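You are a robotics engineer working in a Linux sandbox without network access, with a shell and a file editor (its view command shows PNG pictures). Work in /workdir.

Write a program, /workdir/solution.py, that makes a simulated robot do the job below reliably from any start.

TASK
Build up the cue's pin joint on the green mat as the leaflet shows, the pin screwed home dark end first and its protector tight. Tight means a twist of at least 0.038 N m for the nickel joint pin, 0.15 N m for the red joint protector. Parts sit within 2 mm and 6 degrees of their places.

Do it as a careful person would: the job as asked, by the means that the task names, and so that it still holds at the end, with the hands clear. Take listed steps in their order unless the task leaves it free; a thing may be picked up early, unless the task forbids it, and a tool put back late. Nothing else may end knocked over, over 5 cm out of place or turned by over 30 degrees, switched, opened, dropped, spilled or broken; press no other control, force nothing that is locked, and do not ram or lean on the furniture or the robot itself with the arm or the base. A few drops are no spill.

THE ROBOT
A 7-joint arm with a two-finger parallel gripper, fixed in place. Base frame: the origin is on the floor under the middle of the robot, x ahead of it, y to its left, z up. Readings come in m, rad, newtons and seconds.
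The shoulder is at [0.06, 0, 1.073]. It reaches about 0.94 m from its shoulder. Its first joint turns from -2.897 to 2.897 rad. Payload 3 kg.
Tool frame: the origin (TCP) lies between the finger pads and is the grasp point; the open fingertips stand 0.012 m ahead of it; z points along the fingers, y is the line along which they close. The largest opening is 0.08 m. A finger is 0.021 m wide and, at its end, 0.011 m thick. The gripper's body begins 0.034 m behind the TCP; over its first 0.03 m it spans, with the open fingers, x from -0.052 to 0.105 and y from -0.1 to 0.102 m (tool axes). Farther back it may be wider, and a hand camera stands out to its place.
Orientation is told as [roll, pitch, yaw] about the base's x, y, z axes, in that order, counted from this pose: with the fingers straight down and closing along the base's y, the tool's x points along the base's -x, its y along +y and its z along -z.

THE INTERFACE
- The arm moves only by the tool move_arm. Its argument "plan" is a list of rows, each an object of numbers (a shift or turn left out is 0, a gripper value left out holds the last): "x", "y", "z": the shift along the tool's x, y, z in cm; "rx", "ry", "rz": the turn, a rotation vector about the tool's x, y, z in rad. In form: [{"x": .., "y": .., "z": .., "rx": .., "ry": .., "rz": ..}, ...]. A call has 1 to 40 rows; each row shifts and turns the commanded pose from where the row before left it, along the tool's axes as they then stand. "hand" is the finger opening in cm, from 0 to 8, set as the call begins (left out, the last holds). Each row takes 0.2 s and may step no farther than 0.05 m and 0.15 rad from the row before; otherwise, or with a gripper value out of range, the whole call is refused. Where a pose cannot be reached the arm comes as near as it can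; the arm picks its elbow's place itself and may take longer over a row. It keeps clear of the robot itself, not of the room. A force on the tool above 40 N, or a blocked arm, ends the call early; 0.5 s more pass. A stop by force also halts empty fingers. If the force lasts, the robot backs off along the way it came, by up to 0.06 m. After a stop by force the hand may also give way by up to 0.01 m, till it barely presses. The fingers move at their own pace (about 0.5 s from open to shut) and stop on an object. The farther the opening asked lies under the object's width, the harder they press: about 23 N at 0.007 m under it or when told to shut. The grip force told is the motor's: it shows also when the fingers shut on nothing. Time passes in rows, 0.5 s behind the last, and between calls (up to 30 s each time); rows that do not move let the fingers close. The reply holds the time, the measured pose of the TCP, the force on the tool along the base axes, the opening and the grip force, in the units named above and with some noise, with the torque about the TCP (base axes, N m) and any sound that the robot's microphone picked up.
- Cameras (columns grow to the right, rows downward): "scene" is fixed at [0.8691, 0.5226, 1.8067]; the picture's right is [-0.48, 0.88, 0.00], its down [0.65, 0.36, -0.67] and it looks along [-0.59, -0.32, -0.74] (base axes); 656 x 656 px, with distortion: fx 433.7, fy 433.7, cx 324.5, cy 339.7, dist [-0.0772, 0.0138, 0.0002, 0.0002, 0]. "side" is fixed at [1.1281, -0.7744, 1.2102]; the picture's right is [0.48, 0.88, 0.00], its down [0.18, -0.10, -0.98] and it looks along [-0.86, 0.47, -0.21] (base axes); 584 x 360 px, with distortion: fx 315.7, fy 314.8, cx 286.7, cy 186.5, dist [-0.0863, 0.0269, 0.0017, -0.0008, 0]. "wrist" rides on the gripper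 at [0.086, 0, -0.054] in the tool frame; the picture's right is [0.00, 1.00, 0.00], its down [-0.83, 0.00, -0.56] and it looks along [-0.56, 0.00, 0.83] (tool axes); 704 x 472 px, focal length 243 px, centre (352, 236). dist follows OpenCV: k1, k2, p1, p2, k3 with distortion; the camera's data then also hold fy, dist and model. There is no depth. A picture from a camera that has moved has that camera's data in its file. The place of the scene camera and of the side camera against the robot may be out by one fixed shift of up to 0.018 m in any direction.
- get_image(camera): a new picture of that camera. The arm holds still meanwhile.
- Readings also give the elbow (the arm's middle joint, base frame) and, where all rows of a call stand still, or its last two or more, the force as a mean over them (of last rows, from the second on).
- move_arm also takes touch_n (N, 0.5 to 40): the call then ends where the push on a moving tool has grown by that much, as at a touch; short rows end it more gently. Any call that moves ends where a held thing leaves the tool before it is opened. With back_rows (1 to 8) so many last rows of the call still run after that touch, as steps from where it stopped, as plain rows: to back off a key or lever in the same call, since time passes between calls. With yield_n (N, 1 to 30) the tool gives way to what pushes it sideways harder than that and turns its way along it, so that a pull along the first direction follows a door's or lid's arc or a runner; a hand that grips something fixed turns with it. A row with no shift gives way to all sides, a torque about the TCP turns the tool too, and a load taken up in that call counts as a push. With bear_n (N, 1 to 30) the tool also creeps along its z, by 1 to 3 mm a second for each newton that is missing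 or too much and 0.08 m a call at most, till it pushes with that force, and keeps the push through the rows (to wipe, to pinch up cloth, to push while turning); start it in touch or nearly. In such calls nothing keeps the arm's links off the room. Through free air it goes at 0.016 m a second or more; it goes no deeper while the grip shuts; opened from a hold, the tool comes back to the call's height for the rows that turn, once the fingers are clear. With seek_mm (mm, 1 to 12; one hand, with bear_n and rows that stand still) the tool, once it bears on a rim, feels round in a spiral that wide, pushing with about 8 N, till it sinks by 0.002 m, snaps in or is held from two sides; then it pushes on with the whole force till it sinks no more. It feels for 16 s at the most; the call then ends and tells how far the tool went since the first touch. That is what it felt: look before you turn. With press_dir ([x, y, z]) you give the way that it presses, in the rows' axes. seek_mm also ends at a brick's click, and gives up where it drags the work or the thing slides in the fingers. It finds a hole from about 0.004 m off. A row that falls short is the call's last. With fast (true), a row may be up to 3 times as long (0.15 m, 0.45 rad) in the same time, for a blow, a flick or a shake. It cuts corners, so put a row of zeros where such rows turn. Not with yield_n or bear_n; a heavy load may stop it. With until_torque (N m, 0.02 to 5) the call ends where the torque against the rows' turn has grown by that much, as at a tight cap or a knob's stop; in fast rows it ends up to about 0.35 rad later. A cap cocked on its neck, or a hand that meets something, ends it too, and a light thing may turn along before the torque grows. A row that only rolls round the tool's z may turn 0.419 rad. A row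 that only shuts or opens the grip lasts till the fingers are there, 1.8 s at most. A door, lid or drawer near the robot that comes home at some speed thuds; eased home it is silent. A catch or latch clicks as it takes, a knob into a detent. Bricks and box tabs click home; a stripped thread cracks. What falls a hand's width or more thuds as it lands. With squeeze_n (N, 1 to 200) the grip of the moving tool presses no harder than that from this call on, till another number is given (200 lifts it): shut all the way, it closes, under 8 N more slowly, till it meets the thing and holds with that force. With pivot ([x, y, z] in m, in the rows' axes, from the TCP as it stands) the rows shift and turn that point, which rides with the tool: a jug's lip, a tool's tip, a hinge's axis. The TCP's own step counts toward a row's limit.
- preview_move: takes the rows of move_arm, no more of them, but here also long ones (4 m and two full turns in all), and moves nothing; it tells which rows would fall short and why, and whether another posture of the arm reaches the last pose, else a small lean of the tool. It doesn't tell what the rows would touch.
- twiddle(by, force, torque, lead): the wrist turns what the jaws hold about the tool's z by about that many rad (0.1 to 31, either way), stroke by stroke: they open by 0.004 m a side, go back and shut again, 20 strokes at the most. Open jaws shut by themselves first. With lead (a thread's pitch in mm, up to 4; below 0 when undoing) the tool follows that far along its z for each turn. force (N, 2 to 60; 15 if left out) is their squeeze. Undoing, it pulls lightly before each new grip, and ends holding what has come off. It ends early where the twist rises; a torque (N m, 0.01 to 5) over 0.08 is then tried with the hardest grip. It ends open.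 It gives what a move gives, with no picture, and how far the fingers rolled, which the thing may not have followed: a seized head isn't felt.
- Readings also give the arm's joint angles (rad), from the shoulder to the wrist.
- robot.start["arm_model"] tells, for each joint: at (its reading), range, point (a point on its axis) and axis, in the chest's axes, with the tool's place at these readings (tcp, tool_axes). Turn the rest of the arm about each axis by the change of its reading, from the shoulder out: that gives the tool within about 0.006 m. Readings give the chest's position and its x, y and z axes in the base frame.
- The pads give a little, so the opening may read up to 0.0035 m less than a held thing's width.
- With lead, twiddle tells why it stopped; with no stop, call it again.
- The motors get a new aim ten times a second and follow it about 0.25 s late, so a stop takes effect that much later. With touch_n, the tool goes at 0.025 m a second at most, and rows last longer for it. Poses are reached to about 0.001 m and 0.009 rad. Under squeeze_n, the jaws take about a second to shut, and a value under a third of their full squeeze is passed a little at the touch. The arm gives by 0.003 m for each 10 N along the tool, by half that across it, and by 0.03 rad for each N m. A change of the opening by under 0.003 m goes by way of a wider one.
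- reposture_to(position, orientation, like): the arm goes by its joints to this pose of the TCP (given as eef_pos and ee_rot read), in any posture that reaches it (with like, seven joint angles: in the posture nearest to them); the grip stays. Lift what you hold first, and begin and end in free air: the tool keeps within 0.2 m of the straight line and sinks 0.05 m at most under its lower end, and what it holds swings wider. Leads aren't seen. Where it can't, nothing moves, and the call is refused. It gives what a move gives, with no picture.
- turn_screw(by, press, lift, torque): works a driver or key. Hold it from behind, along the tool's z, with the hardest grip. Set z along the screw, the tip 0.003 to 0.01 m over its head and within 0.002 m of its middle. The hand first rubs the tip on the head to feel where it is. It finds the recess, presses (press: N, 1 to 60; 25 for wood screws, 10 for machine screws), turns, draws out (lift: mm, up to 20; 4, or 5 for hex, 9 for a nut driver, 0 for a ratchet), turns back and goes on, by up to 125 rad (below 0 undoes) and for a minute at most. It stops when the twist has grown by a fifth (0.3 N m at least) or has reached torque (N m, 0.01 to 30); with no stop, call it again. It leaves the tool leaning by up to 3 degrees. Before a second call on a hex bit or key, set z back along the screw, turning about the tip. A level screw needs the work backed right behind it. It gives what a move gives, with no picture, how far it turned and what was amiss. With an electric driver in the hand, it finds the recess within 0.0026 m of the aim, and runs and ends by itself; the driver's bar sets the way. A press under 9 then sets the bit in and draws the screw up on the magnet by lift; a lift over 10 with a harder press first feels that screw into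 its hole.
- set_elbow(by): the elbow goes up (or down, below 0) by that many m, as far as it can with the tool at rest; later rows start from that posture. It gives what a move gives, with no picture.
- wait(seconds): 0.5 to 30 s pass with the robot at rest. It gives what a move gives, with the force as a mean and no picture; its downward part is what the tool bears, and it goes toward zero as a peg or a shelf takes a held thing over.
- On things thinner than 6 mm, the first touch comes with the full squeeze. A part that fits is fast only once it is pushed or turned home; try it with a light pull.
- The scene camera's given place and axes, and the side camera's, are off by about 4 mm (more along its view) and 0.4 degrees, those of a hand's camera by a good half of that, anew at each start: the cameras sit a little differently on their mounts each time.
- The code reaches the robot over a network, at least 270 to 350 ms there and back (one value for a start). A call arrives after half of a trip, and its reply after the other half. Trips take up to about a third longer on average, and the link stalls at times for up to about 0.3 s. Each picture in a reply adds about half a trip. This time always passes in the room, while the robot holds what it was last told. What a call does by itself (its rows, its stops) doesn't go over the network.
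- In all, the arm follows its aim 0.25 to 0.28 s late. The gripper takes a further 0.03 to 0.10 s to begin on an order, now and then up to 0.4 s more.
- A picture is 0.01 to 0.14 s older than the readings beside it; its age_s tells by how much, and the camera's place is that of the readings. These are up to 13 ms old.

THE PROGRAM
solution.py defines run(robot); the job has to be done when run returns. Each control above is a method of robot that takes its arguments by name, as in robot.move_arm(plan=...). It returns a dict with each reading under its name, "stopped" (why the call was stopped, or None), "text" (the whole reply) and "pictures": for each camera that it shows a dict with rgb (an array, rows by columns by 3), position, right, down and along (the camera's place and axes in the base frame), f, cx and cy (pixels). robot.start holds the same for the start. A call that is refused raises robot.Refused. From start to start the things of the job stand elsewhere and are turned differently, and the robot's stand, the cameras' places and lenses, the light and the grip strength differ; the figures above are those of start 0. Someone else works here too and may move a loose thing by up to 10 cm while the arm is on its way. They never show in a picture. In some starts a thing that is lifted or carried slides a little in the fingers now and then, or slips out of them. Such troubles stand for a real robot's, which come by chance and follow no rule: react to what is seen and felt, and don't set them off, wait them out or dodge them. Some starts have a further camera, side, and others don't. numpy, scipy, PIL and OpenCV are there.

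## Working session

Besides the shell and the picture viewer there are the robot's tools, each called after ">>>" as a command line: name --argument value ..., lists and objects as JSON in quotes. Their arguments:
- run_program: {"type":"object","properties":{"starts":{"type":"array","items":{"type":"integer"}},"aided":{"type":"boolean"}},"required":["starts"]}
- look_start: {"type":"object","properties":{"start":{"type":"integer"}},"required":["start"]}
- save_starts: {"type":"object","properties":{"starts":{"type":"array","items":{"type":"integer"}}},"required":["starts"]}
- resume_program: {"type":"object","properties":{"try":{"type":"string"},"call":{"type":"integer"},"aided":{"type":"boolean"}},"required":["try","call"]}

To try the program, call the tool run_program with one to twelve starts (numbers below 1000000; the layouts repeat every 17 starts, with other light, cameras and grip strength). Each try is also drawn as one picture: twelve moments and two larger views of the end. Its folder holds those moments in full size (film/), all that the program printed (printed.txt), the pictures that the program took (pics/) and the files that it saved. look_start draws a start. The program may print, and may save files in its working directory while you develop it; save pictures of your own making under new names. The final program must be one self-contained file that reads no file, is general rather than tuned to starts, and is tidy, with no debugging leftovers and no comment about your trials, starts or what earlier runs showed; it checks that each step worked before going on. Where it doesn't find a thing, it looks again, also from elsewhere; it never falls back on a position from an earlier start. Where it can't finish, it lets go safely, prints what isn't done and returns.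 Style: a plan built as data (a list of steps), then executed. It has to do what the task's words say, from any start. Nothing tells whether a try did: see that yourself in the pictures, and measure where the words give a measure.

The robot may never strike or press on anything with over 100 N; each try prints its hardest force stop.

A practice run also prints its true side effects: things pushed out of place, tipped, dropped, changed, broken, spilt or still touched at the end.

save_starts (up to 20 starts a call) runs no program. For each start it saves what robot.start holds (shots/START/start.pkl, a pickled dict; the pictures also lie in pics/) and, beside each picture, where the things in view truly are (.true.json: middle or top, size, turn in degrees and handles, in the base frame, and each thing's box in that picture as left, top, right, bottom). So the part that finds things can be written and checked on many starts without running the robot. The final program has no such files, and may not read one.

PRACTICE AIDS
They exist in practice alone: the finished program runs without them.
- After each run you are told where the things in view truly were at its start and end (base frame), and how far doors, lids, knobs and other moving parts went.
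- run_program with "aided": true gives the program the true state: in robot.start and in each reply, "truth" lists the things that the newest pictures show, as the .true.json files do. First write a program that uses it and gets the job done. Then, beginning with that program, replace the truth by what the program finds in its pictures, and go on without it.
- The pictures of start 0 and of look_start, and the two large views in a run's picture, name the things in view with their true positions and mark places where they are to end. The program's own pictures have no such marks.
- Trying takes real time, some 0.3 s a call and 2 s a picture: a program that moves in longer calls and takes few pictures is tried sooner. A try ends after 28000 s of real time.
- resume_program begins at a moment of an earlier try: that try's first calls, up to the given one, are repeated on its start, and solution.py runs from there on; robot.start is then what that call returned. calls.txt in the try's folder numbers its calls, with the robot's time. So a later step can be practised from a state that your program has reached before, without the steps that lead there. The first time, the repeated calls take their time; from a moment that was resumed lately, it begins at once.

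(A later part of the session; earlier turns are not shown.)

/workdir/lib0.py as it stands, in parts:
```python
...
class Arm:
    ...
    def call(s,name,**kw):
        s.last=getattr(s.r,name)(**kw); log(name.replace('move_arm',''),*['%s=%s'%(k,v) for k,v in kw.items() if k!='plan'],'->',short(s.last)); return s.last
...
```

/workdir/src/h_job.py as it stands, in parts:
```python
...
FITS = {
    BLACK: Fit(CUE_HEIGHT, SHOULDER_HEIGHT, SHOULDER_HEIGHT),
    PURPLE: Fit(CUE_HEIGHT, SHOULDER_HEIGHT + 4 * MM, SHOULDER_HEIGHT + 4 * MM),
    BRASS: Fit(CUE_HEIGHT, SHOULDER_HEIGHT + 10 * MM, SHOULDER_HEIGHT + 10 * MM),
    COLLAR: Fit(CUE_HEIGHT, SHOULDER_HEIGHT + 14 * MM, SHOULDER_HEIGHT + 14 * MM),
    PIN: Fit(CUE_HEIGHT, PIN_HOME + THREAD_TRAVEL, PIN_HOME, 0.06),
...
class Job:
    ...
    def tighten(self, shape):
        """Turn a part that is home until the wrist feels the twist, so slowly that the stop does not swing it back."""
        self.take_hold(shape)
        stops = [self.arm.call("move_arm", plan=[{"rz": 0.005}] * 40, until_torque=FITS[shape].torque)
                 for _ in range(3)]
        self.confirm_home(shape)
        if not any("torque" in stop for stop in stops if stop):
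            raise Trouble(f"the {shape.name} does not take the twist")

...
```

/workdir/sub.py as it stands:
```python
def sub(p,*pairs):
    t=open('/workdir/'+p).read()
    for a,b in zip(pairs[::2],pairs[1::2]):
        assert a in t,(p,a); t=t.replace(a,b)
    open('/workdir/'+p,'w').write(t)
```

>>> run_program --starts '[86,88,90,85,93,48]' --aided true

```text
start 86: the program ran to its end; ended at 1014 s after 309 calls; force stops 0; side effects: none; picture: runs/037_start86/film.png
truly, at the start (base frame, m): black joint ring middle [0.566, 0.457, 0.742], turned 154.0 degrees; purple stitch ring middle [0.283, 0.503, 0.743], turned 176.0 degrees; brass joint ring middle [0.509, 0.461, 0.747], turned -161.0 degrees; cream joint collar middle [0.542, 0.393, 0.758], turned 104.0 degrees; nickel joint pin middle [0.502, 0.42, 0.788], turned -6.0 degrees; red joint protector middle [0.218, 0.466, 0.764], turned 60.0 degrees; blue chalk box middle [0.14, 0.478, 0.751], turned 8.0 degrees; white mailer right inner wall middle [0.038, 0.5, 0.741], turned to 0.0 degrees (shut 90.0, open 0.0); white mailer right front ear middle [-0.038, 0.417, 0.741], turned to -0.0 degrees (shut 90.0, open 0.0); white mailer right wall top middle [0.005, 0.5, 0.741], turned to 0.0 degrees (shut 90.0, open 0.0); white mailer right outer wall middle [-0.028, 0.5, 0.741], turned to -0.0 degrees (shut 90.0, open 0.0); green tip tin middle [0.14, 0.573, 0.748], turned -6.0 degrees; white mailer front wall middle [-0.145, 0.416, 0.741], turned to 0.0 degrees (shut 90.0, open 0.0); white mailer right back ear middle [-0.038, 0.583, 0.741], turned to 0.0 degrees (shut 90.0, open 0.0); white mailer middle [-0.145, 0.5, 0.741], turned 0.0 degrees
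truly, at the end (base frame, m): black joint ring middle [0.39, 0.603, 0.794], turned 161.0 degrees; purple stitch ring middle [0.39, 0.603, 0.799], turned -177.0 degrees; brass joint ring middle [0.39, 0.603, 0.804], turned 174.0 degrees; cream joint collar middle [0.391, 0.603, 0.814], turned 89.0 degrees; red joint protector middle [0.39, 0.603, 0.847], turned 45.0 degrees; joint parts board middle [0.421, 0.428, 0.755], turned -6.0 degrees; blue chalk box middle [0.14, 0.478, 0.751], turned 8.0 degrees; screw-in bumper middle [0.71, 0.583, 0.875], turned 0.0 degrees; cream butt cap middle [0.71, 0.583, 0.872], turned 0.0 degrees; green tip tin middle [0.14, 0.573, 0.748], turned -6.0 degrees; red trim ring middle [0.71, 0.583, 0.858], turned 0.0 degrees; black stitch ring middle [0.71, 0.583, 0.853], turned 0.0 degrees; pin joint leaflet middle [0.34, 0.818, 0.873], turned -5.0 degrees; cracked sleeve middle [0.71, 0.583, 0.818], turned 0.0 degrees; white mailer right inner wall middle [0.038, 0.5, 0.741], turned to 0.0 degrees (shut 90.0, open 0.0)
truly, parts that move: white mailer right inner wall turns from 90 (shut) to 0 (open) degrees: 0 at the start, 0 to 0 on the way, 0 at the end; white mailer right front ear turns from 90 (shut) to 0 (open) degrees: -0 at the start, -0 to -0 on the way, -0 at the end; white mailer right wall top turns from 90 (shut) to 0 (open) degrees: 0 at the start, 0 to 0 on the way, 0 at the end; white mailer right outer wall turns from 90 (shut) to 0 (open) degrees: -0 at the start, -0 to -0 on the way, -0 at the end; white mailer front wall turns from 90 (shut) to 0 (open) degrees: 0 at the start, 0 to 0 on the way, 0 at the end; white mailer right back ear turns from 90 (shut) to 0 (open) degrees: 0 at the start, 0 to 0 on the way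, 0 at the end; white mailer right lid wing turns from 90 (shut) to 0 (open) degrees: 0 at the start, 0 to 0 on the way, 0 at the end; white mailer back wall turns from 90 (shut) to 0 (open) degrees: -0 at the start, -0 to -0 on the way, -0 at the end
The pin joint is built.

start 88: the program ran to its end; ended at 1113 s after 366 calls; force stops 0; side effects: none; picture: runs/037_start88/film.png
truly, at the start (base frame, m): purple stitch ring middle [0.379, 0.429, 0.743], turned 115.0 degrees; brass joint ring middle [0.289, 0.49, 0.742], turned -162.0 degrees; cream joint collar middle [0.305, 0.505, 0.75], turned 169.0 degrees; nickel joint pin middle [0.415, 0.549, 0.788], turned -1.0 degrees; red joint protector middle [0.488, 0.573, 0.774], turned 178.0 degrees; joint parts board middle [0.334, 0.551, 0.755], turned -1.0 degrees
truly, at the end (base frame, m): purple stitch ring middle [0.34, 0.653, 0.799], turned 135.0 degrees; brass joint ring middle [0.34, 0.653, 0.804], turned -125.0 degrees; cream joint collar middle [0.34, 0.653, 0.814], turned 162.0 degrees; red joint protector middle [0.34, 0.653, 0.847], turned -160.0 degrees; joint parts board middle [0.334, 0.551, 0.755], turned -1.0 degrees; blue chalk box middle [0.09, 0.528, 0.751], turned 8.0 degrees; screw-in bumper middle [0.66, 0.633, 0.875], turned 0.0 degrees; cream butt cap middle [0.66, 0.633, 0.872], turned 0.0 degrees; green tip tin middle [0.09, 0.623, 0.748], turned -6.0 degrees; red trim ring middle [0.66, 0.633, 0.858], turned 0.0 degrees; black stitch ring middle [0.66, 0.633, 0.853], turned 0.0 degrees; cracked sleeve middle [0.66, 0.633, 0.818], turned 0.0 degrees; pin joint leaflet middle [0.277, 0.894, 0.873], turned -18.0 degrees; white mailer right inner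 wall middle [-0.012, 0.55, 0.741], turned to 0.0 degrees (shut 90.0, open 0.0)
truly, parts that move: white mailer right inner wall turns from 90 (shut) to 0 (open) degrees: 0 at the start, 0 to 0 on the way, 0 at the end; white mailer right wall top turns from 90 (shut) to 0 (open) degrees: 0 at the start, 0 to 0 on the way, 0 at the end; white mailer right outer wall turns from 90 (shut) to 0 (open) degrees: -0 at the start, -0 to -0 on the way, -0 at the end; white mailer right front ear turns from 90 (shut) to 0 (open) degrees: -0 at the start, -0 to -0 on the way, -0 at the end; white mailer right back ear turns from 90 (shut) to 0 (open) degrees: 0 at the start, 0 to 0 on the way, 0 at the end; white mailer right lid wing turns from 90 (shut) to 0 (open) degrees: 0 at the start, 0 to 0 on the way, 0 at the end; white mailer front wall turns from 90 (shut) to 0 (open) degrees: 0 at the start, 0 to 0 on the way, 0 at the end; white mailer back wall turns from 90 (shut) to 0 (open) degrees: -0 at the start, -0 to -0 on the way, -0 at the end
put on the black joint ring: the black joint ring does not go on
The pin joint is built.

start 90: the program ran to its end; ended at 929 s after 300 calls; force stops 0; side effects: none; picture: runs/037_start90/film.png
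truly, at the start (base frame, m): black joint ring middle [0.202, 0.533, 0.742], turned 24.0 degrees; purple stitch ring middle [0.508, 0.553, 0.743], turned 41.0 degrees; brass joint ring middle [0.293, 0.448, 0.742], turned 118.0 degrees; cream joint collar middle [0.306, 0.584, 0.748], turned 36.0 degrees; nickel joint pin middle [0.458, 0.507, 0.788], turned -2.0 degrees; red joint protector middle [0.478, 0.71, 0.764], turned -87.0 degrees; joint parts board middle [0.377, 0.509, 0.755], turned -2.0 degrees; blue chalk box middle [0.14, 0.528, 0.751], turned 8.0 degrees
truly, at the end (base frame, m): black joint ring middle [0.39, 0.653, 0.794], turned -79.0 degrees; purple stitch ring middle [0.39, 0.653, 0.799], turned 41.0 degrees; brass joint ring middle [0.39, 0.653, 0.804], turned 111.0 degrees; cream joint collar middle [0.39, 0.653, 0.814], turned 31.0 degrees; red joint protector middle [0.39, 0.653, 0.847], turned 177.0 degrees; joint parts board middle [0.377, 0.509, 0.755], turned -2.0 degrees; blue chalk box middle [0.14, 0.528, 0.751], turned 8.0 degrees; screw-in bumper middle [0.71, 0.633, 0.875], turned 0.0 degrees; cream butt cap middle [0.71, 0.633, 0.872], turned 0.0 degrees; green tip tin middle [0.14, 0.623, 0.748], turned -6.0 degrees; red trim ring middle [0.71, 0.633, 0.858], turned 0.0 degrees; black stitch ring middle [0.71, 0.633, 0.853], turned 0.0 degrees; cracked sleeve middle [0.71, 0.633, 0.818], turned 0.0 degrees; white mailer right inner wall middle [0.038, 0.55, 0.741], turned to 0.0 degrees (shut 90.0, open 0.0); pin joint leaflet middle [0.313, 0.951, 0.873], turned -3.0 degrees
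truly, parts that move: white mailer right inner wall turns from 90 (shut) to 0 (open) degrees: 0 at the start, 0 to 0 on the way, 0 at the end; white mailer right wall top turns from 90 (shut) to 0 (open) degrees: 0 at the start, 0 to 0 on the way, 0 at the end; white mailer right outer wall turns from 90 (shut) to 0 (open) degrees: -0 at the start, -0 to -0 on the way, -0 at the end; white mailer right front ear turns from 90 (shut) to 0 (open) degrees: -0 at the start, -0 to -0 on the way, -0 at the end; white mailer right back ear turns from 90 (shut) to 0 (open) degrees: 0 at the start, 0 to 0 on the way, 0 at the end; white mailer right lid wing turns from 90 (shut) to 0 (open) degrees: 0 at the start, 0 to 0 on the way, 0 at the end; white mailer front wall turns from 90 (shut) to 0 (open) degrees: 0 at the start, 0 to 0 on the way, 0 at the end; white mailer back wall turns from 90 (shut) to 0 (open) degrees: -0 at the start, -0 to -0 on the way, -0 at the end
The pin joint is built.

start 85: the program ran to its end; ended at 1044 s after 353 calls; force stops 0; side effects: none; picture: runs/037_start85/film.png
truly, at the start (base frame, m): black joint ring middle [0.177, 0.398, 0.742], turned -114.0 degrees; purple stitch ring middle [0.395, 0.512, 0.743], turned 178.0 degrees; brass joint ring middle [0.119, 0.538, 0.742], turned 170.0 degrees; cream joint collar middle [0.259, 0.496, 0.753], turned 34.0 degrees; nickel joint pin middle [0.371, 0.453, 0.788], turned 0.0 degrees; red joint protector middle [0.39, 0.389, 0.751], turned -180.0 degrees; white mailer right outer wall middle [-0.128, 0.5, 0.741], turned to -0.0 degrees (shut 90.0, open 0.0); white mailer right wall top middle [-0.095, 0.5, 0.741], turned to 0.0 degrees (shut 90.0,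 open 0.0); white mailer right front ear middle [-0.138, 0.417, 0.741], turned to -0.0 degrees (shut 90.0, open 0.0); white mailer right inner wall middle [-0.062, 0.5, 0.741], turned to 0.0 degrees (shut 90.0, open 0.0); white mailer right back ear middle [-0.138, 0.583, 0.741], turned to 0.0 degrees (shut 90.0, open 0.0); white mailer middle [-0.245, 0.5, 0.741], turned 0.0 degrees; white mailer front wall middle [-0.245, 0.416, 0.741], turned to 0.0 degrees (shut 90.0, open 0.0); blue chalk box middle [0.04, 0.478, 0.751], turned 8.0 degrees; white mailer back wall middle [-0.245, 0.585, 0.741], turned to -0.0 degrees (shut 90.0, open 0.0); green tip tin middle [0.04, 0.573, 0.748], turned -6.0 degrees
truly, at the end (base frame, m): black joint ring middle [0.29, 0.603, 0.794], turned -113.0 degrees; purple stitch ring middle [0.29, 0.603, 0.799], turned 178.0 degrees; brass joint ring middle [0.29, 0.603, 0.804], turned 125.0 degrees; cream joint collar middle [0.29, 0.603, 0.814], turned 37.0 degrees; nickel joint pin middle [0.29, 0.603, 0.822], turned 14.0 degrees; red joint protector middle [0.29, 0.603, 0.847], turned -134.0 degrees; joint parts board middle [0.291, 0.452, 0.755], turned 0.0 degrees; blue chalk box middle [0.04, 0.478, 0.751], turned 8.0 degrees; screw-in bumper middle [0.61, 0.583, 0.875], turned 0.0 degrees; cream butt cap middle [0.61, 0.583, 0.872], turned 0.0 degrees; red trim ring middle [0.61, 0.583, 0.858], turned 0.0 degrees; green tip tin middle [0.04, 0.573, 0.748], turned -6.0 degrees; black stitch ring middle [0.61, 0.583, 0.853], turned 0.0 degrees; cracked sleeve middle [0.61, 0.583, 0.818], turned 0.0 degrees; pin joint leaflet middle [0.246, 0.857, 0.873], turned 7.0 degrees; white mailer right inner wall middle [-0.062, 0.5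, 0.741], turned to 0.0 degrees (shut 90.0, open 0.0)
truly, parts that move: white mailer right outer wall turns from 90 (shut) to 0 (open) degrees: -0 at the start, -0 to -0 on the way, -0 at the end; white mailer right wall top turns from 90 (shut) to 0 (open) degrees: 0 at the start, 0 to 0 on the way, 0 at the end; white mailer right front ear turns from 90 (shut) to 0 (open) degrees: -0 at the start, -0 to -0 on the way, -0 at the end; white mailer right inner wall turns from 90 (shut) to 0 (open) degrees: 0 at the start, 0 to 0 on the way, 0 at the end; white mailer right back ear turns from 90 (shut) to 0 (open) degrees: 0 at the start, 0 to 0 on the way, 0 at the end; white mailer front wall turns from 90 (shut) to 0 (open) degrees: 0 at the start, 0 to 0 on the way, 0 at the end; white mailer back wall turns from 90 (shut) to 0 (open) degrees: -0 at the start, -0 to -0 on the way, -0 at the end; white mailer right lid wing turns from 90 (shut) to 0 (open) degrees: 0 at the start, 0 to 0 on the way, 0 at the end
The pin joint is built.

start 93: the program ran to its end; ended at 1460 s after 541 calls; force stops 0; side effects: none; picture: runs/037_start93/film.png
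truly, at the start (base frame, m): black joint ring middle [0.514, 0.475, 0.742], turned 139.0 degrees; purple stitch ring middle [0.284, 0.486, 0.743], turned -111.0 degrees; brass joint ring middle [0.509, 0.499, 0.742], turned -72.0 degrees; cream joint collar middle [0.433, 0.492, 0.748], turned 87.0 degrees; nickel joint pin middle [0.422, 0.566, 0.788], turned -2.0 degrees; red joint protector middle [0.456, 0.725, 0.764], turned 143.0 degrees
truly, at the end (base frame, m): purple stitch ring middle [0.34, 0.703, 0.799], turned -105.0 degrees; brass joint ring middle [0.34, 0.703, 0.804], turned -56.0 degrees; cream joint collar middle [0.34, 0.703, 0.814], turned 109.0 degrees; red joint protector middle [0.34, 0.703, 0.847], turned -167.0 degrees; joint parts board middle [0.342, 0.57, 0.755], turned -2.0 degrees; blue chalk box middle [0.09, 0.578, 0.751], turned 8.0 degrees; screw-in bumper middle [0.66, 0.683, 0.875], turned 0.0 degrees; cream butt cap middle [0.66, 0.683, 0.872], turned 0.0 degrees; green tip tin middle [0.09, 0.673, 0.748], turned -6.0 degrees; red trim ring middle [0.66, 0.683, 0.858], turned 0.0 degrees; black stitch ring middle [0.66, 0.683, 0.853], turned 0.0 degrees; cracked sleeve middle [0.66, 0.683, 0.818], turned 0.0 degrees; pin joint leaflet middle [0.277, 0.952, 0.873], turned 5.0 degrees; white mailer right inner wall middle [-0.012, 0.6, 0.741], turned to 0.0 degrees (shut 90.0, open 0.0)
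truly, parts that move: white mailer right inner wall turns from 90 (shut) to 0 (open) degrees: 0 at the start, 0 to 0 on the way, 0 at the end; white mailer right wall top turns from 90 (shut) to 0 (open) degrees: 0 at the start, 0 to 0 on the way, 0 at the end; white mailer right outer wall turns from 90 (shut) to 0 (open) degrees: -0 at the start, -0 to -0 on the way, -0 at the end; white mailer right front ear turns from 90 (shut) to 0 (open) degrees: -0 at the start, -0 to -0 on the way, -0 at the end; white mailer right back ear turns from 90 (shut) to 0 (open) degrees: 0 at the start, 0 to 0 on the way, 0 at the end; white mailer right lid wing turns from 90 (shut) to 0 (open) degrees: 0 at the start, 0 to 0 on the way, 0 at the end; white mailer back wall turns from 90 (shut) to 0 (open) degrees: -0 at the start, -0 to -0 on the way, -0 at the end; white mailer lid turns from 90 (shut) to 0 (open) degrees: -0 at the start, -0 to -0 on the way, -0 at the end
put on the brass joint ring: the brass joint ring does not go on
put on the brass joint ring: the brass joint ring does not go on
The pin joint is built.

start 48: the program ran to its end; ended at 1079 s after 360 calls; force stops 0; side effects: none; picture: runs/037_start48/film.png
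truly, at the start (base frame, m): black joint ring middle [0.038, 0.437, 0.742], turned -81.0 degrees; purple stitch ring middle [0.32, 0.419, 0.743], turned 85.0 degrees; brass joint ring middle [0.241, 0.467, 0.749], turned -141.0 degrees; cream joint collar middle [0.022, 0.417, 0.748], turned -68.0 degrees; nickel joint pin middle [0.271, 0.503, 0.788], turned 0.0 degrees; red joint protector middle [0.359, 0.581, 0.764], turned 168.0 degrees; joint parts board middle [0.19, 0.503, 0.755], turned 0.0 degrees; blue chalk box middle [-0.06, 0.528, 0.751], turned 8.0 degrees; green tip tin middle [-0.06, 0.623, 0.748], turned -6.0 degrees
truly, at the end (base frame, m): black joint ring middle [0.19, 0.653, 0.794], turned -44.0 degrees; purple stitch ring middle [0.19, 0.653, 0.799], turned 101.0 degrees; brass joint ring middle [0.19, 0.653, 0.804], turned -135.0 degrees; cream joint collar middle [0.19, 0.653, 0.814], turned -105.0 degrees; nickel joint pin middle [0.19, 0.653, 0.822], turned 9.0 degrees; red joint protector middle [0.19, 0.653, 0.847], turned 172.0 degrees; joint parts board middle [0.189, 0.503, 0.755], turned 0.0 degrees; blue chalk box middle [-0.06, 0.528, 0.751], turned 8.0 degrees; screw-in bumper middle [0.51, 0.633, 0.875], turned 0.0 degrees; cream butt cap middle [0.51, 0.633, 0.872], turned 0.0 degrees; green tip tin middle [-0.06, 0.623, 0.748], turned -6.0 degrees; cracked sleeve middle [0.51, 0.633, 0.818], turned 0.0 degrees; pin joint leaflet middle [0.135, 0.904, 0.873], turned 5.0 degrees; white mailer right inner wall middle [-0.162, 0.55, 0.741], turned to 0.0 degrees (shut 90.0, open 0.0)
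truly, parts that move: white mailer right inner wall turns from 90 (shut) to 0 (open) degrees: 0 at the start, 0 to 0 on the way, 0 at the end; white mailer right wall top turns from 90 (shut) to 0 (open) degrees: 0 at the start, 0 to 0 on the way, 0 at the end; white mailer right outer wall turns from 90 (shut) to 0 (open) degrees: -0 at the start, -0 to -0 on the way, -0 at the end; white mailer right front ear turns from 90 (shut) to 0 (open) degrees: -0 at the start, -0 to -0 on the way, -0 at the end; white mailer right back ear turns from 90 (shut) to 0 (open) degrees: 0 at the start, 0 to 0 on the way, 0 at the end; white mailer right lid wing turns from 90 (shut) to 0 (open) degrees: 0 at the start, 0 to 0 on the way, 0 at the end; white mailer front wall turns from 90 (shut) to 0 (open) degrees: 0 at the start, 0 to 0 on the way, 0 at the end; white mailer back wall turns from 90 (shut) to 0 (open) degrees: -0 at the start, -0 to -0 on the way, -0 at the end
put on the protector: the red joint protector is no longer where it was
The pin joint is built.
```

```bash
cd /workdir && for d in runs/037_start*; do echo == $d; grep -h -E "CHECK|ANGLE|PROBE|until_torque|twiddle|!!|Error" $d/log.txt | sed -E 's/ p [-0-9. ]+ r [-0-9.]+ [-0-9.]+ / r /; s/ F [-0-9. ]+ M/ M/; s/: the torque grew.*//; s/by=15 force=15 //; s/stopped: the twist.*/STOP/' | cut -c1-130; done
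```

```text
== runs/037_start48
  CHECK pic 49 True sc 0.53 over home 8.2
    #221 twiddle torque=0.06 lead=2.54 t594 r -0.29 M -0.02 w 15.4 g 0 fingers rolled: 14.992 | strokes: 6
    #222 twiddle torque=0.06 lead=2.54 t645 r 1.89 M 0.01 w 15.5 g 0 fingers rolled: 10.001 | strokes: 6 | STOP
  CHECK pic 52 True sc 0.53 over home -1.2
ANGLE nickel joint pin 11.0
    #237 mv40 until_torque=0.06 t679 r 2.15 M -0.01 w 8.3 g 23 stopped in row 3
    #238 mv40 until_torque=0.06 t681 r 2.14 M -0.05 w 8.3 g 24 stopped in row 4
    #239 mv40 until_torque=0.06 t683 r 2.12 M 0.03 w 8.3 g 23 stopped in row 4
  CHECK pic 56 True sc 0.52 over home -0.0
PROBE nickel joint pin left 10.0 gripped 10.0 after 0.3 rad more 9.0
!! put on the protector: the red joint protector is no longer where it was
  CHECK pic 65 False sc 0.16 over home 3.5
  CHECK pic 77 True sc 0.73 over home 8.2
    #322 twiddle torque=0.21 lead=2.54 t940 r -0.28 M 0.01 w 34.4 g 0 fingers rolled: 14.992 | strokes: 6
    #323 twiddle torque=0.21 lead=2.54 t993 r 2.15 M -0.03 w 33.5 g 0 fingers rolled: 10.018 | strokes: 6 | STOP
  CHECK pic 80 True sc 0.78 over home -1.0
ANGLE red joint protector 178.0
    #338 mv40 until_torque=0.21 t1030 r 2.07 M 0.05 w 21.5 g 24 stopped in row 19
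    #339 mv40 until_torque=0.21 t1032 r 2.06 M 0.02 w 21.6 g 24 stopped in row 4
    #340 mv40 until_torque=0.21 t1034 r 2.06 M 0.04 w 21.6 g 24 stopped in row 4
  CHECK pic 84 True sc 0.76 over home -1.9
PROBE red joint protector left 173.0 gripped 173.0 after 0.3 rad more 172.0
!! The pin joint is built.
== runs/037_start85
  CHECK pic 53 True sc 0.46 over home 11.5
    #238 twiddle torque=0.06 lead=2.54 t612 r -0.45 M -0.01 w 16.5 g 0 fingers rolled: 14.992 | strokes: 8
    #239 twiddle torque=0.06 lead=2.54 t664 r 1.93 M -0.01 w 16.5 g 0 fingers rolled: 10.018 | strokes: 6 | STOP
  CHECK pic 56 True sc 0.47 over home 1.1
ANGLE nickel joint pin 14.0
    #254 mv40 until_torque=0.06 t698 r 1.98 M -0.02 w 8.5 g 43 stopped in row 4
    #255 mv40 until_torque=0.06 t700 r 1.97 M 0.01 w 8.5 g 43 stopped in row 4
    #256 mv40 until_torque=0.06 t701 r 1.97 M 0.03 w 8.5 g 43 stopped in row 3
  CHECK pic 60 True sc 0.45 over home 1.1
PROBE nickel joint pin left 14.0 gripped 14.0 after 0.3 rad more 14.0
  CHECK pic 71 True sc 0.69 over home 8.5
    #315 twiddle torque=0.21 lead=2.54 t903 r -0.47 M 0.00 w 34.4 g 0 fingers rolled: 14.992 | strokes: 6
    #316 twiddle torque=0.21 lead=2.54 t959 r 1.89 M -0.01 w 34.3 g 0 fingers rolled: 10.123 | strokes: 6 | STOP
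  CHECK pic 74 True sc 0.71 over home -1.1
ANGLE red joint protector -125.0
    #331 mv40 until_torque=0.21 t996 r 1.93 M 0.06 w 21.1 g 43 stopped in row 14
    #332 mv40 until_torque=0.21 t998 r 1.92 M 0.02 w 21.1 g 44 stopped in row 4
    #333 mv40 until_torque=0.21 t1000 r 1.91 M 0.06 w 21.1 g 44 stopped in row 4
  CHECK pic 78 True sc 0.73 over home -1.3
PROBE red joint protector left -129.0 gripped -129.0 after 0.3 rad more -134.0
!! The pin joint is built.
== runs/037_start86
  CHECK pic 46 True sc 0.46 over home 10.8
    #199 twiddle torque=0.06 lead=2.54 t594 r -0.60 M 0.00 w 15.4 g 0 fingers rolled: 14.992 | strokes: 6
    #200 twiddle torque=0.06 lead=2.54 t653 r 1.93 M -0.04 w 15.5 g 0 fingers rolled: 10.018 | strokes: 7 | STOP
  CHECK pic 49 True sc 0.48 over home -1.2
ANGLE nickel joint pin 12.0
    #215 mv40 until_torque=0.06 t686 r 1.84 M 0.06 w 8.1 g 21 stopped in row 4
    #216 mv40 until_torque=0.06 t696 r 1.64 M 0.06 w 8.4 g 20 
    #217 mv40 until_torque=0.06 t708 r 1.44 M 0.07 w 8.3 g 22 
  CHECK pic 53 True sc 0.46 over home -0.2
PROBE nickel joint pin left 11.0 gripped 11.0 after 0.3 rad more 11.0
  CHECK pic 63 True sc 0.74 over home 7.3
    #271 twiddle torque=0.21 lead=2.54 t880 r -0.59 M 0.04 w 34.8 g 0 fingers rolled: 14.992 | strokes: 6
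    #272 twiddle torque=0.21 lead=2.54 t933 r 1.83 M -0.02 w 34.4 g 0 fingers rolled: 10.018 | strokes: 6 | STOP
  CHECK pic 66 True sc 0.74 over home -2.5
ANGLE red joint protector 54.0
    #287 mv40 until_torque=0.21 t968 r 1.80 M 0.04 w 21.3 g 21 stopped in row 14
    #288 mv40 until_torque=0.21 t970 r 1.79 M 0.04 w 21.3 g 22 stopped in row 4
    #289 mv40 until_torque=0.21 t972 r 1.78 M 0.07 w 21.3 g 21 stopped in row 4
  CHECK pic 70 True sc 0.73 over home -2.1
PROBE red joint protector left 50.0 gripped 50.0 after 0.3 rad more 45.0
!! The pin joint is built.
== runs/037_start88
!! put on the black joint ring: the black joint ring does not go on
  CHECK pic 58 True sc 0.44 over home 10.6
    #255 twiddle torque=0.06 lead=2.54 t682 r -0.51 M -0.03 w 16.0 g 0 fingers rolled: 14.992 | strokes: 6
    #256 twiddle torque=0.06 lead=2.54 t745 r 1.21 M 0.00 w 16.0 g 0 fingers rolled: 10.856 | strokes: 8 | STOP
  CHECK pic 61 True sc 0.43 over home -1.1
ANGLE nickel joint pin 13.0
    #271 mv40 until_torque=0.06 t776 r 1.94 M 0.05 w 8.5 g 23 stopped in row 3
    #272 mv40 until_torque=0.06 t788 r 1.74 M 0.06 w 8.4 g 23 
    #273 mv40 until_torque=0.06 t800 r 1.54 M 0.11 w 8.5 g 24 
  CHECK pic 65 True sc 0.46 over home -1.0
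PROBE nickel joint pin left 13.0 gripped 13.0 after 0.3 rad more 13.0
  CHECK pic 75 True sc 0.71 over home 7.8
    #328 twiddle torque=0.21 lead=2.54 t976 r -0.49 M -0.02 w 34.4 g 0 fingers rolled: 14.992 | strokes: 6
    #329 twiddle torque=0.21 lead=2.54 t1031 r 1.61 M 0.01 w 34.2 g 0 fingers rolled: 10.402 | strokes: 6 | STOP
  CHECK pic 78 True sc 0.69 over home -2.1
ANGLE red joint protector -156.0
    #344 mv40 until_torque=0.21 t1067 r 1.88 M -0.03 w 21.5 g 23 stopped in row 17
    #345 mv40 until_torque=0.21 t1069 r 1.88 M 0.07 w 21.5 g 22 stopped in row 4
    #346 mv40 until_torque=0.21 t1070 r 1.86 M 0.08 w 21.5 g 23 stopped in row 4
  CHECK pic 82 True sc 0.69 over home -1.8
PROBE red joint protector left -160.0 gripped -160.0 after 0.3 rad more -161.0
!! The pin joint is built.
== runs/037_start90
  CHECK pic 42 True sc 0.51 over home 9.9
    #190 twiddle torque=0.06 lead=2.54 t508 r -0.56 M 0.03 w 15.3 g 0 fingers rolled: 14.992 | strokes: 6
    #191 twiddle torque=0.06 lead=2.54 t560 r 1.83 M 0.02 w 15.6 g 0 fingers rolled: 9.826 | strokes: 6 | STOP
  CHECK pic 45 True sc 0.51 over home 1.4
ANGLE nickel joint pin 6.0
    #206 mv40 until_torque=0.06 t593 r 1.88 M 0.08 w 7.9 g 44 stopped in row 3
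    #207 mv40 until_torque=0.06 t605 r 1.68 M 0.05 w 7.8 g 44 
    #208 mv40 until_torque=0.06 t614 r 1.47 M 0.08 w 7.9 g 44 
  CHECK pic 49 True sc 0.51 over home 0.6
PROBE nickel joint pin left 6.0 gripped 6.0 after 0.3 rad more 6.0
  CHECK pic 59 True sc 0.75 over home 8.2
    #262 twiddle torque=0.21 lead=2.54 t793 r -0.58 M -0.02 w 34.3 g 0 fingers rolled: 14.992 | strokes: 6
    #263 twiddle torque=0.21 lead=2.54 t850 r 1.46 M -0.02 w 34.1 g 0 fingers rolled: 10.402 | strokes: 6 | STOP
  CHECK pic 62 True sc 0.77 over home -1.8
ANGLE red joint protector -173.0
    #278 mv40 until_torque=0.21 t884 r 1.85 M 0.00 w 21.0 g 44 stopped in row 10
    #279 mv40 until_torque=0.21 t886 r 1.84 M 0.03 w 21.0 g 44 stopped in row 5
    #280 mv40 until_torque=0.21 t887 r 1.83 M 0.06 w 21.0 g 44 stopped in row 4
  CHECK pic 66 True sc 0.73 over home -1.6
PROBE red joint protector left -175.0 gripped -176.0 after 0.3 rad more 177.0
!! The pin joint is built.
== runs/037_start93
!! put on the brass joint ring: the brass joint ring does not go on
!! put on the brass joint ring: the brass joint ring does not go on
  CHECK pic 88 True sc 0.52 over home 9.7
    #416 twiddle torque=0.06 lead=2.54 t998 r -0.48 M 0.00 w 15.7 g 0 fingers rolled: 14.992 | strokes: 6
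    #417 twiddle torque=0.06 lead=2.54 t1059 r 2.85 M 0.03 w 15.7 g 0 fingers rolled: 10.105 | strokes: 8 | STOP
  CHECK pic 91 True sc 0.50 over home -0.8
ANGLE nickel joint pin 16.0
    #432 mv40 until_torque=0.06 t1099 r 1.89 M 0.04 w 8.4 g 27 stopped in row 19
    #433 mv40 until_torque=0.06 t1102 r 1.87 M 0.01 w 8.3 g 27 stopped in row 6
    #434 mv40 until_torque=0.06 t1103 r 1.87 M 0.09 w 8.3 g 27 stopped in row 3
  CHECK pic 95 True sc 0.51 over home -0.9
PROBE nickel joint pin left 11.0 gripped 11.0 after 0.3 rad more 11.0
  CHECK pic 108 True sc 0.76 over home 7.9
    #503 twiddle torque=0.21 lead=2.54 t1312 r -0.47 M 0.03 w 34.0 g 0 fingers rolled: 14.992 | strokes: 6
    #504 twiddle torque=0.21 lead=2.54 t1377 r 1.04 M 0.00 w 33.9 g 0 fingers rolled: 11.711 | strokes: 7 | STOP
  CHECK pic 111 True sc 0.78 over home -1.7
ANGLE red joint protector -161.0
    #519 mv40 until_torque=0.21 t1412 r 1.90 M 0.05 w 21.6 g 27 stopped in row 18
    #520 mv40 until_torque=0.21 t1414 r 1.89 M 0.04 w 21.6 g 27 stopped in row 4
    #521 mv40 until_torque=0.21 t1415 r 1.88 M 0.05 w 21.6 g 27 stopped in row 5
  CHECK pic 115 True sc 0.79 over home -2.9
PROBE red joint protector left -166.0 gripped -166.0 after 0.3 rad more -167.0
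!! The pin joint is built.
```

```bash
cd /workdir && python - <<'EOF'
from sub import sub
sub('src/h_job.py',
'''        stops = [self.arm.call("move_arm", plan=[{"rz": 0.005}] * 40, until_torque=FITS[shape].torque)
                 for _ in range(3)]
''','''        stops = [self.arm.call("move_arm", plan=[{"rz": 0.005}] * 40, until_torque=margin * FITS[shape].torque)
                 for margin in (1.0, 1.5, 1.5)]
''')
EOF
awk '/STEP put on the black/{f=1} /STEP put on the purple/{f=0} f' runs/037_start88/log.txt | grep -v '^    #' | cut -c1-170; echo; awk '/STEP put on the brass/{f=1} /STEP put on the cream/{f=0} f' runs/037_start93/log.txt | grep -v '^    #' | cut -c1-170
```

```text
STEP put on the black joint ring real 113 cpu 35
  CLOSE pic 15 black [172.4 512.4 746.7] tilt 29 sc 0.61 err [-0.6 -0.6 -0.3] ttilt 27 rating 0.58
  POSE [172.4 511.3 758.4]  yaw 0.27 lean 23 w 36 low 1 cost 6.1 room 5.0
  ONE pic 16 black [172.2 512.9 746.7] tilt 29 sc 0.73 err [-0.8 -0.1 -0.3] ttilt 27 moved [-0.2  0.5 -0. ]
  DOWN 2.1
  HELD [ 3.6  0.  11.2] pitch -5.7
  POSE [339.9 658.1 804.7]  yaw 0.41 lean -6 w 32 low 0 cost 0.0 room 5.0
  ONE pic 17 black [342.  659.4 872.7] tilt 0 sc 0.59 err [-0.   3.4 -2.3] ttilt 12 moved [-0.   4.8 -0. ]
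  ONE pic 17 black [341.9 657.8 874.4] tilt 0 sc 0.59 err [-0.1  1.8 -0.6] ttilt 12 moved [-0.1  3.2  1.7]
  HELD [-1.2  0.  10.7] pitch -5.7
  TRUE in hand [2.6 1.3 9.1] tilt 12 centre [0.342, 0.656, 0.875]
  SINK 2 over rest 29.2
  MISS pic 18 [1.5 1.6] held [-0.6  0.  10.2]
  OFFER black [0.7 0. ] False
  SINK 2 over rest 29.9
  MISS pic 19 [-0.8  0.1] held [-0.2  0.   9.9]
  OFFER black [0. 0.] False
  SINK 2 over rest 27.7
  MISS pic 20 [-1.6 -1.4] held [3.6 0.  7. ]
  OFFER black [0. 0.] False
  SINK 2 over rest 28.3
  MISS pic 21 [-4.   0.1] held [6.5 0.  4.6]
  OFFER black [-1.  0.] False
  SINK 2 over rest 37.0
  MISS pic 22 [ 7.4 -0.5] held [-0.5 -0.  10.1]
  OFFER black [1. 0.] False
!! put on the black joint ring: the black joint ring does not go on
STEP let go real 244 cpu 39
  SETDOWN [-137.6 -193.7   16.2] yaw 2.14
  DOWN 1.8
STEP put on the black joint ring real 266 cpu 39
  ARRIVED pic 23 False 0.02
  CLOSE pic 25 black [199.4 462.2 741.9] tilt 0 sc 0.72 err [-0.6  0.2 -0.1] ttilt 0 rating 0.72
  POSE [199.4 462.2 752.3]  yaw 0.29 lean -0 w 36 low 1 cost 2.4 room 5.0
  ONE pic 26 black [199.6 462.1 741.9] tilt 0 sc 0.65 err [-0.4  0.1 -0.1] ttilt 0 moved [ 0.2 -0.1  0. ]
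  DOWN -1.0
  HELD [ 0.  -0.  10.4] pitch -0.0
  POSE [339.9 653.4 804.3]  yaw 0.41 lean -0 w 32 low 0 cost 0.0 room 5.0
  ONE pic 27 black [338.7 654.6 862.6] tilt 0 sc 0.67 err [-0.3  1.6 -1.4] ttilt 0 moved [-0.2  1.   0. ]
  ONE pic 27 black [338.8 653.8 863.2] tilt 0 sc 0.67 err [-0.2  0.8 -0.8] ttilt 0 moved [-0.1  0.1  0.7]
  HELD [-1.   0.  10.4] pitch 0.0
  TRUE in hand [ 1.  -0.9  7.9] tilt 0 centre [0.339, 0.653, 0.864]
  SINK 2 over rest -1.1
  OFFER black [0.7 0. ] True
  ARRIVED pic 28 True 0.34

STEP put on the brass joint ring real 258 cpu 41
  CLOSE pic 24 brass [509.6 499.8 742.1] tilt 0 sc 0.80 err [0.6 0.8 0.1] ttilt 0 rating 0.80
  POSE [509.6 499.8 752.5]  yaw 0.60 lean -0 w 37 low 1 cost 2.5 room 5.0
  ONE pic 25 brass [509.6 500.1 742.1] tilt 0 sc 0.71 err [0.6 1.1 0.1] ttilt 0 moved [-0.   0.4  0. ]
  DOWN -1.1
  HELD [ 0.  -0.  10.4] pitch -0.0
  POSE [340.4 703.2 814.5]  yaw 0.38 lean -0 w 33 low 0 cost 0.0 room 5.0
  ONE pic 26 brass [343.1 705.3 857.8] tilt 0 sc 0.67 err [ 0.1  2.3 -1.2] ttilt 0 moved [0.2 0.2 0. ]
  ONE pic 26 brass [343.  704.7 858.2] tilt 0 sc 0.67 err [ 0.   1.7 -0.8] ttilt 0 moved [ 0.1 -0.4  0.5]
  HELD [-0.2 -0.  10.4] pitch 0.0
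  TRUE in hand [1.8 0.4 9.3] tilt 0 centre [0.343, 0.703, 0.859]
  SINK 2 over rest 17.9
  MISS pic 27 [-1.1  0.4] held [1.2 0.  9.2]
  OFFER brass [0.7 0. ] False
  SINK 2 over rest 19.5
  MISS pic 28 [-1.8  0.1] held [2.3 0.  8.3]
  OFFER brass [0. 0.] False
  SINK 2 over rest 22.0
  MISS pic 29 [2.9 0.3] held [-0.4 -0.  10.5]
  OFFER brass [0. 0.] False
  SINK 2 over rest 17.8
  MISS pic 30 [-1.3  0. ] held [1.8 0.  8.8]
  OFFER brass [-1.  0.] False
  SINK 2 over rest 20.9
  MISS pic 31 [0.1 0.1] held [ 1.5 -0.   9. ]
  OFFER brass [1. 0.] False
  ONE pic 32 brass [340.9 703.5 860. ] tilt 0 sc 0.64 err [-0.1  0.5 -0. ] ttilt 1 moved [0.1 0.1 0. ]
  ONE pic 32 brass [341.  705.2 858.6] tilt 0 sc 0.68 err [ 0.   2.2 -1.4] ttilt 1 moved [ 0.1  1.8 -1.4]
  HELD [ 1.4 -0.   9. ] pitch 0.0
  TRUE in hand [2.  0.3 9.3] tilt 1 centre [0.341, 0.703, 0.86]
  SINK 2 over rest 20.1
  MISS pic 33 [ 0.2 -0.2] held [ 1.3 -0.   9.1]
  OFFER brass [0. 0.] False
  SINK 2 over rest 21.4
  MISS pic 34 [-1.1  0.2] held [-0.2 -0.  10.3]
  OFFER brass [-2.  0.] False
  SINK 2 over rest 17.5
  MISS pic 35 [-2.   0.5] held [2.9 0.  7.7]
  OFFER brass [2. 0.] False
  SINK 2 over rest 21.9
  MISS pic 36 [3.4 1.8] held [-0.2 -0.  10.3]
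  OFFER brass [0. 1.] False
  SINK 2 over rest 18.0
  MISS pic 37 [-1.  -0.4] held [1.6 0.  8.9]
  OFFER brass [ 0. -1.] False
  ONE pic 38 brass [339.4 700.8 859.4] tilt 0 sc 0.66 err [ 0.4 -1.2  0.4] ttilt 0 moved [ 0.1 -0.   0. ]
  ONE pic 38 brass [339.4 702.  858.5] tilt 0 sc 0.67 err [ 0.4 -0.  -0.5] ttilt 0 moved [ 0.1  1.2 -0.9]
  HELD [ 1.6 -0.   8.9] pitch 0.0
  TRUE in hand [0.1 0.3 9.6] tilt 0 centre [0.339, 0.702, 0.859]
  SINK 2 over rest 20.7
  MISS pic 39 [ 2.7 -0.9] held [ 0.  -0.  10.2]
  OFFER brass [0. 0.] False
  SINK 2 over rest 19.5
  MISS pic 40 [-3.4 -0.3] held [-0.2 -0.  10.3]
  OFFER brass [-3.  0.] False
  SINK 2 over rest 19.8
  MISS pic 41 [3.2 0.1] held [0.5 0.  9.8]
  OFFER brass [3. 0.] False
  SINK 2 over rest 20.8
  MISS pic 42 [-3.6 -0.5] held [-0.1 -0.  10.3]
  OFFER brass [-4.5  0. ] False
  SINK 2 over rest 19.4
  MISS pic 43 [4.3 0.5] held [-0.5 -0.  10.6]
  OFFER brass [4.5 0. ] False
!! put on the brass joint ring: the brass joint ring does not go on
STEP let go real 454 cpu 53
  SETDOWN [-140.1  -10.5   12.6] yaw 1.44
  DOWN -0.6
STEP put on the brass joint ring real 479 cpu 53
  ARRIVED pic 44 False 0.04
  CLOSE pic 46 brass [200.9 693.1 742.1] tilt 0 sc 0.85 err [-0.1  1.1  0.1] ttilt 0 rating 0.85
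  POSE [200.9 693.1 752.5]  yaw 0.33 lean -0 w 37 low 1 cost 2.4 room 5.0
  ONE pic 47 brass [200.8 692.  742.1] tilt 0 sc 0.74 err [-0.2 -0.   0.1] ttilt 0 moved [-0.1 -1.1  0. ]
  DOWN 1.3
  HELD [ 0.  -0.  10.4] pitch -0.0
  POSE [340.4 703.2 814.5]  yaw 0.38 lean -0 w 33 low 0 cost 0.0 room 5.0
  ONE pic 48 brass [342.1 704.  859.3] tilt 0 sc 0.70 err [ 0.1 -0.   0.3] ttilt 1 moved [-0.  -0.7 -0. ]
  ONE pic 48 brass [342.1 704.4 858.9] tilt 0 sc 0.70 err [ 0.1  0.4 -0.1] ttilt 1 moved [-0.  -0.3 -0.4]
  HELD [ 0.7  0.  10.4] pitch 0.0
  TRUE in hand [ 0.4 -0.6 10.8] tilt 1 centre [0.342, 0.704, 0.859]
  SINK 2 over rest 19.6
  MISS pic 49 [ 1.1 -0.7] held [ 0.7 -0.  10.5]
  OFFER brass [0.7 0. ] False
  SINK 2 over rest 17.0
  MISS pic 50 [-0.7  0.3] held [2.  0.  9.4]
  OFFER brass [0. 0.] False
  SINK 2 over rest 19.0
  MISS pic 51 [-0.6  0.2] held [2.8 0.  8.7]
  OFFER brass [0. 0.] False
  SINK 2 over rest 19.7
  MISS pic 52 [-1.1  0.2] held [ 2.6 -0.   8.8]
  OFFER brass [-1.  0.] False
  SINK 2 over rest 19.7
  MISS pic 53 [ 1.2 -0.2] held [ 1.5 -0.   9.8]
  OFFER brass [1. 0.] False
  ONE pic 54 brass [342.3 701.2 861.5] tilt 0 sc 0.48 err [ 0.3 -1.8  1.5] ttilt 13 moved [ 0. -2.  0.]
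  ONE pic 54 brass [342.4 702.  860.8] tilt 0 sc 0.48 err [ 0.4 -1.   0.8] ttilt 13 moved [ 0.1 -1.2 -0.6]
  HELD [ 3.4 -0.   9.8] pitch 0.0
  TRUE in hand [ 2.  -0.5 11.2] tilt 13 centre [0.342, 0.703, 0.86]
  SINK 2 over rest 18.9
  MISS pic 55 [-0.7  0. ] held [3.7 0.  9.6]
  OFFER brass [0. 0.] False
  SINK 2 over rest 19.6
  MISS pic 56 [-2.9  0.2] held [4.4 0.  8.9]
  OFFER brass [-2.  0.] False
  SINK 2 over rest 19.9
  MISS pic 57 [2.3 0.1] held [ 3.4 -0.   9.8]
  OFFER brass [2. 0.] False
  SINK 2 over rest 19.3
  MISS pic 58 [0.6 0.9] held [3.5 0.  9.7]
  OFFER brass [0. 1.] False
  SINK 2 over rest 20.3
  MISS pic 59 [ 0. -1.] held [ 3.3 -0.   9.9]
  OFFER brass [ 0. -1.] False
  ONE pic 60 brass [340.1 703.7 861.5] tilt 0 sc 0.45 err [ 0.1 -1.3  0.5] ttilt 13 moved [ 0.  -0.1  0. ]
  ONE pic 60 brass [340.2 704.7 860.8] tilt 0 sc 0.46 err [ 0.2 -0.3 -0.2] ttilt 13 moved [ 0.1  0.9 -0.7]
  HELD [ 3.4 -0.   9.9] pitch 0.0
  TRUE in hand [1.4 0.  9.9] tilt 13 centre [0.34, 0.705, 0.861]
  SINK 2 over rest 18.9
  MISS pic 61 [-0.2  0.6] held [3.4 0.  9.8]
  OFFER brass [0. 0.] False
  SINK 2 over rest 17.9
  MISS pic 62 [-5.5  0.3] held [6.2 0.  7.5]
  OFFER brass [-3.  0.] False
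  SINK 2 over rest 21.7
  MISS pic 63 [ 5.7 -0.2] held [ 3.8 -0.   9.5]
  OFFER brass [3. 0.] False
  SINK 2 over rest 22.8
  MISS pic 64 [-1.6  0.1] held [ 0.7 -0.  12.2]
  OFFER brass [-4.5  0. ] False
  SINK 2 over rest 16.9
  MISS pic 65 [ 1.4 -0. ] held [ 3.   0.  10.2]
  OFFER brass [4.5 0. ] False
!! put on the brass joint ring: the brass joint ring does not go on
STEP let go real 709 cpu 65
  SETDOWN [-140.4   -7.    12.2] yaw 1.70
  DOWN 1.8
STEP put on the brass joint ring real 733 cpu 66
  ARRIVED pic 66 False 0.05
  CLOSE pic 68 brass [201.6 694.3 742.1] tilt 0 sc 0.87 err [0.6 0.3 0.1] ttilt 0 rating 0.87
  POSE [201.6 694.3 752.5]  yaw -0.06 lean -0 w 37 low 1 cost 2.5 room 5.0
  DOWN 0.1
  HELD [ 0.  -0.  10.4] pitch -0.0
  POSE [340.4 703.2 814.5]  yaw 0.38 lean -0 w 33 low 0 cost 0.0 room 5.0
  ONE pic 69 brass [338.7 701.6 860.9] tilt 0 sc 0.67 err [ 0.7  0.6 -0.1] ttilt 0 moved [0.  0.7 0. ]
  ONE pic 69 brass [338.7 701.1 861.3] tilt 0 sc 0.67 err [0.7 0.1 0.3] ttilt 0 moved [0.  0.3 0.4]
  HELD [-0.7 -0.  10.4] pitch 0.0
  TRUE in hand [-0.4  1.2 10.6] tilt 0 centre [0.338, 0.701, 0.861]
  SINK 2 over rest -0.8
  OFFER brass [0.7 0. ] True
  ARRIVED pic 70 True 0.28
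```

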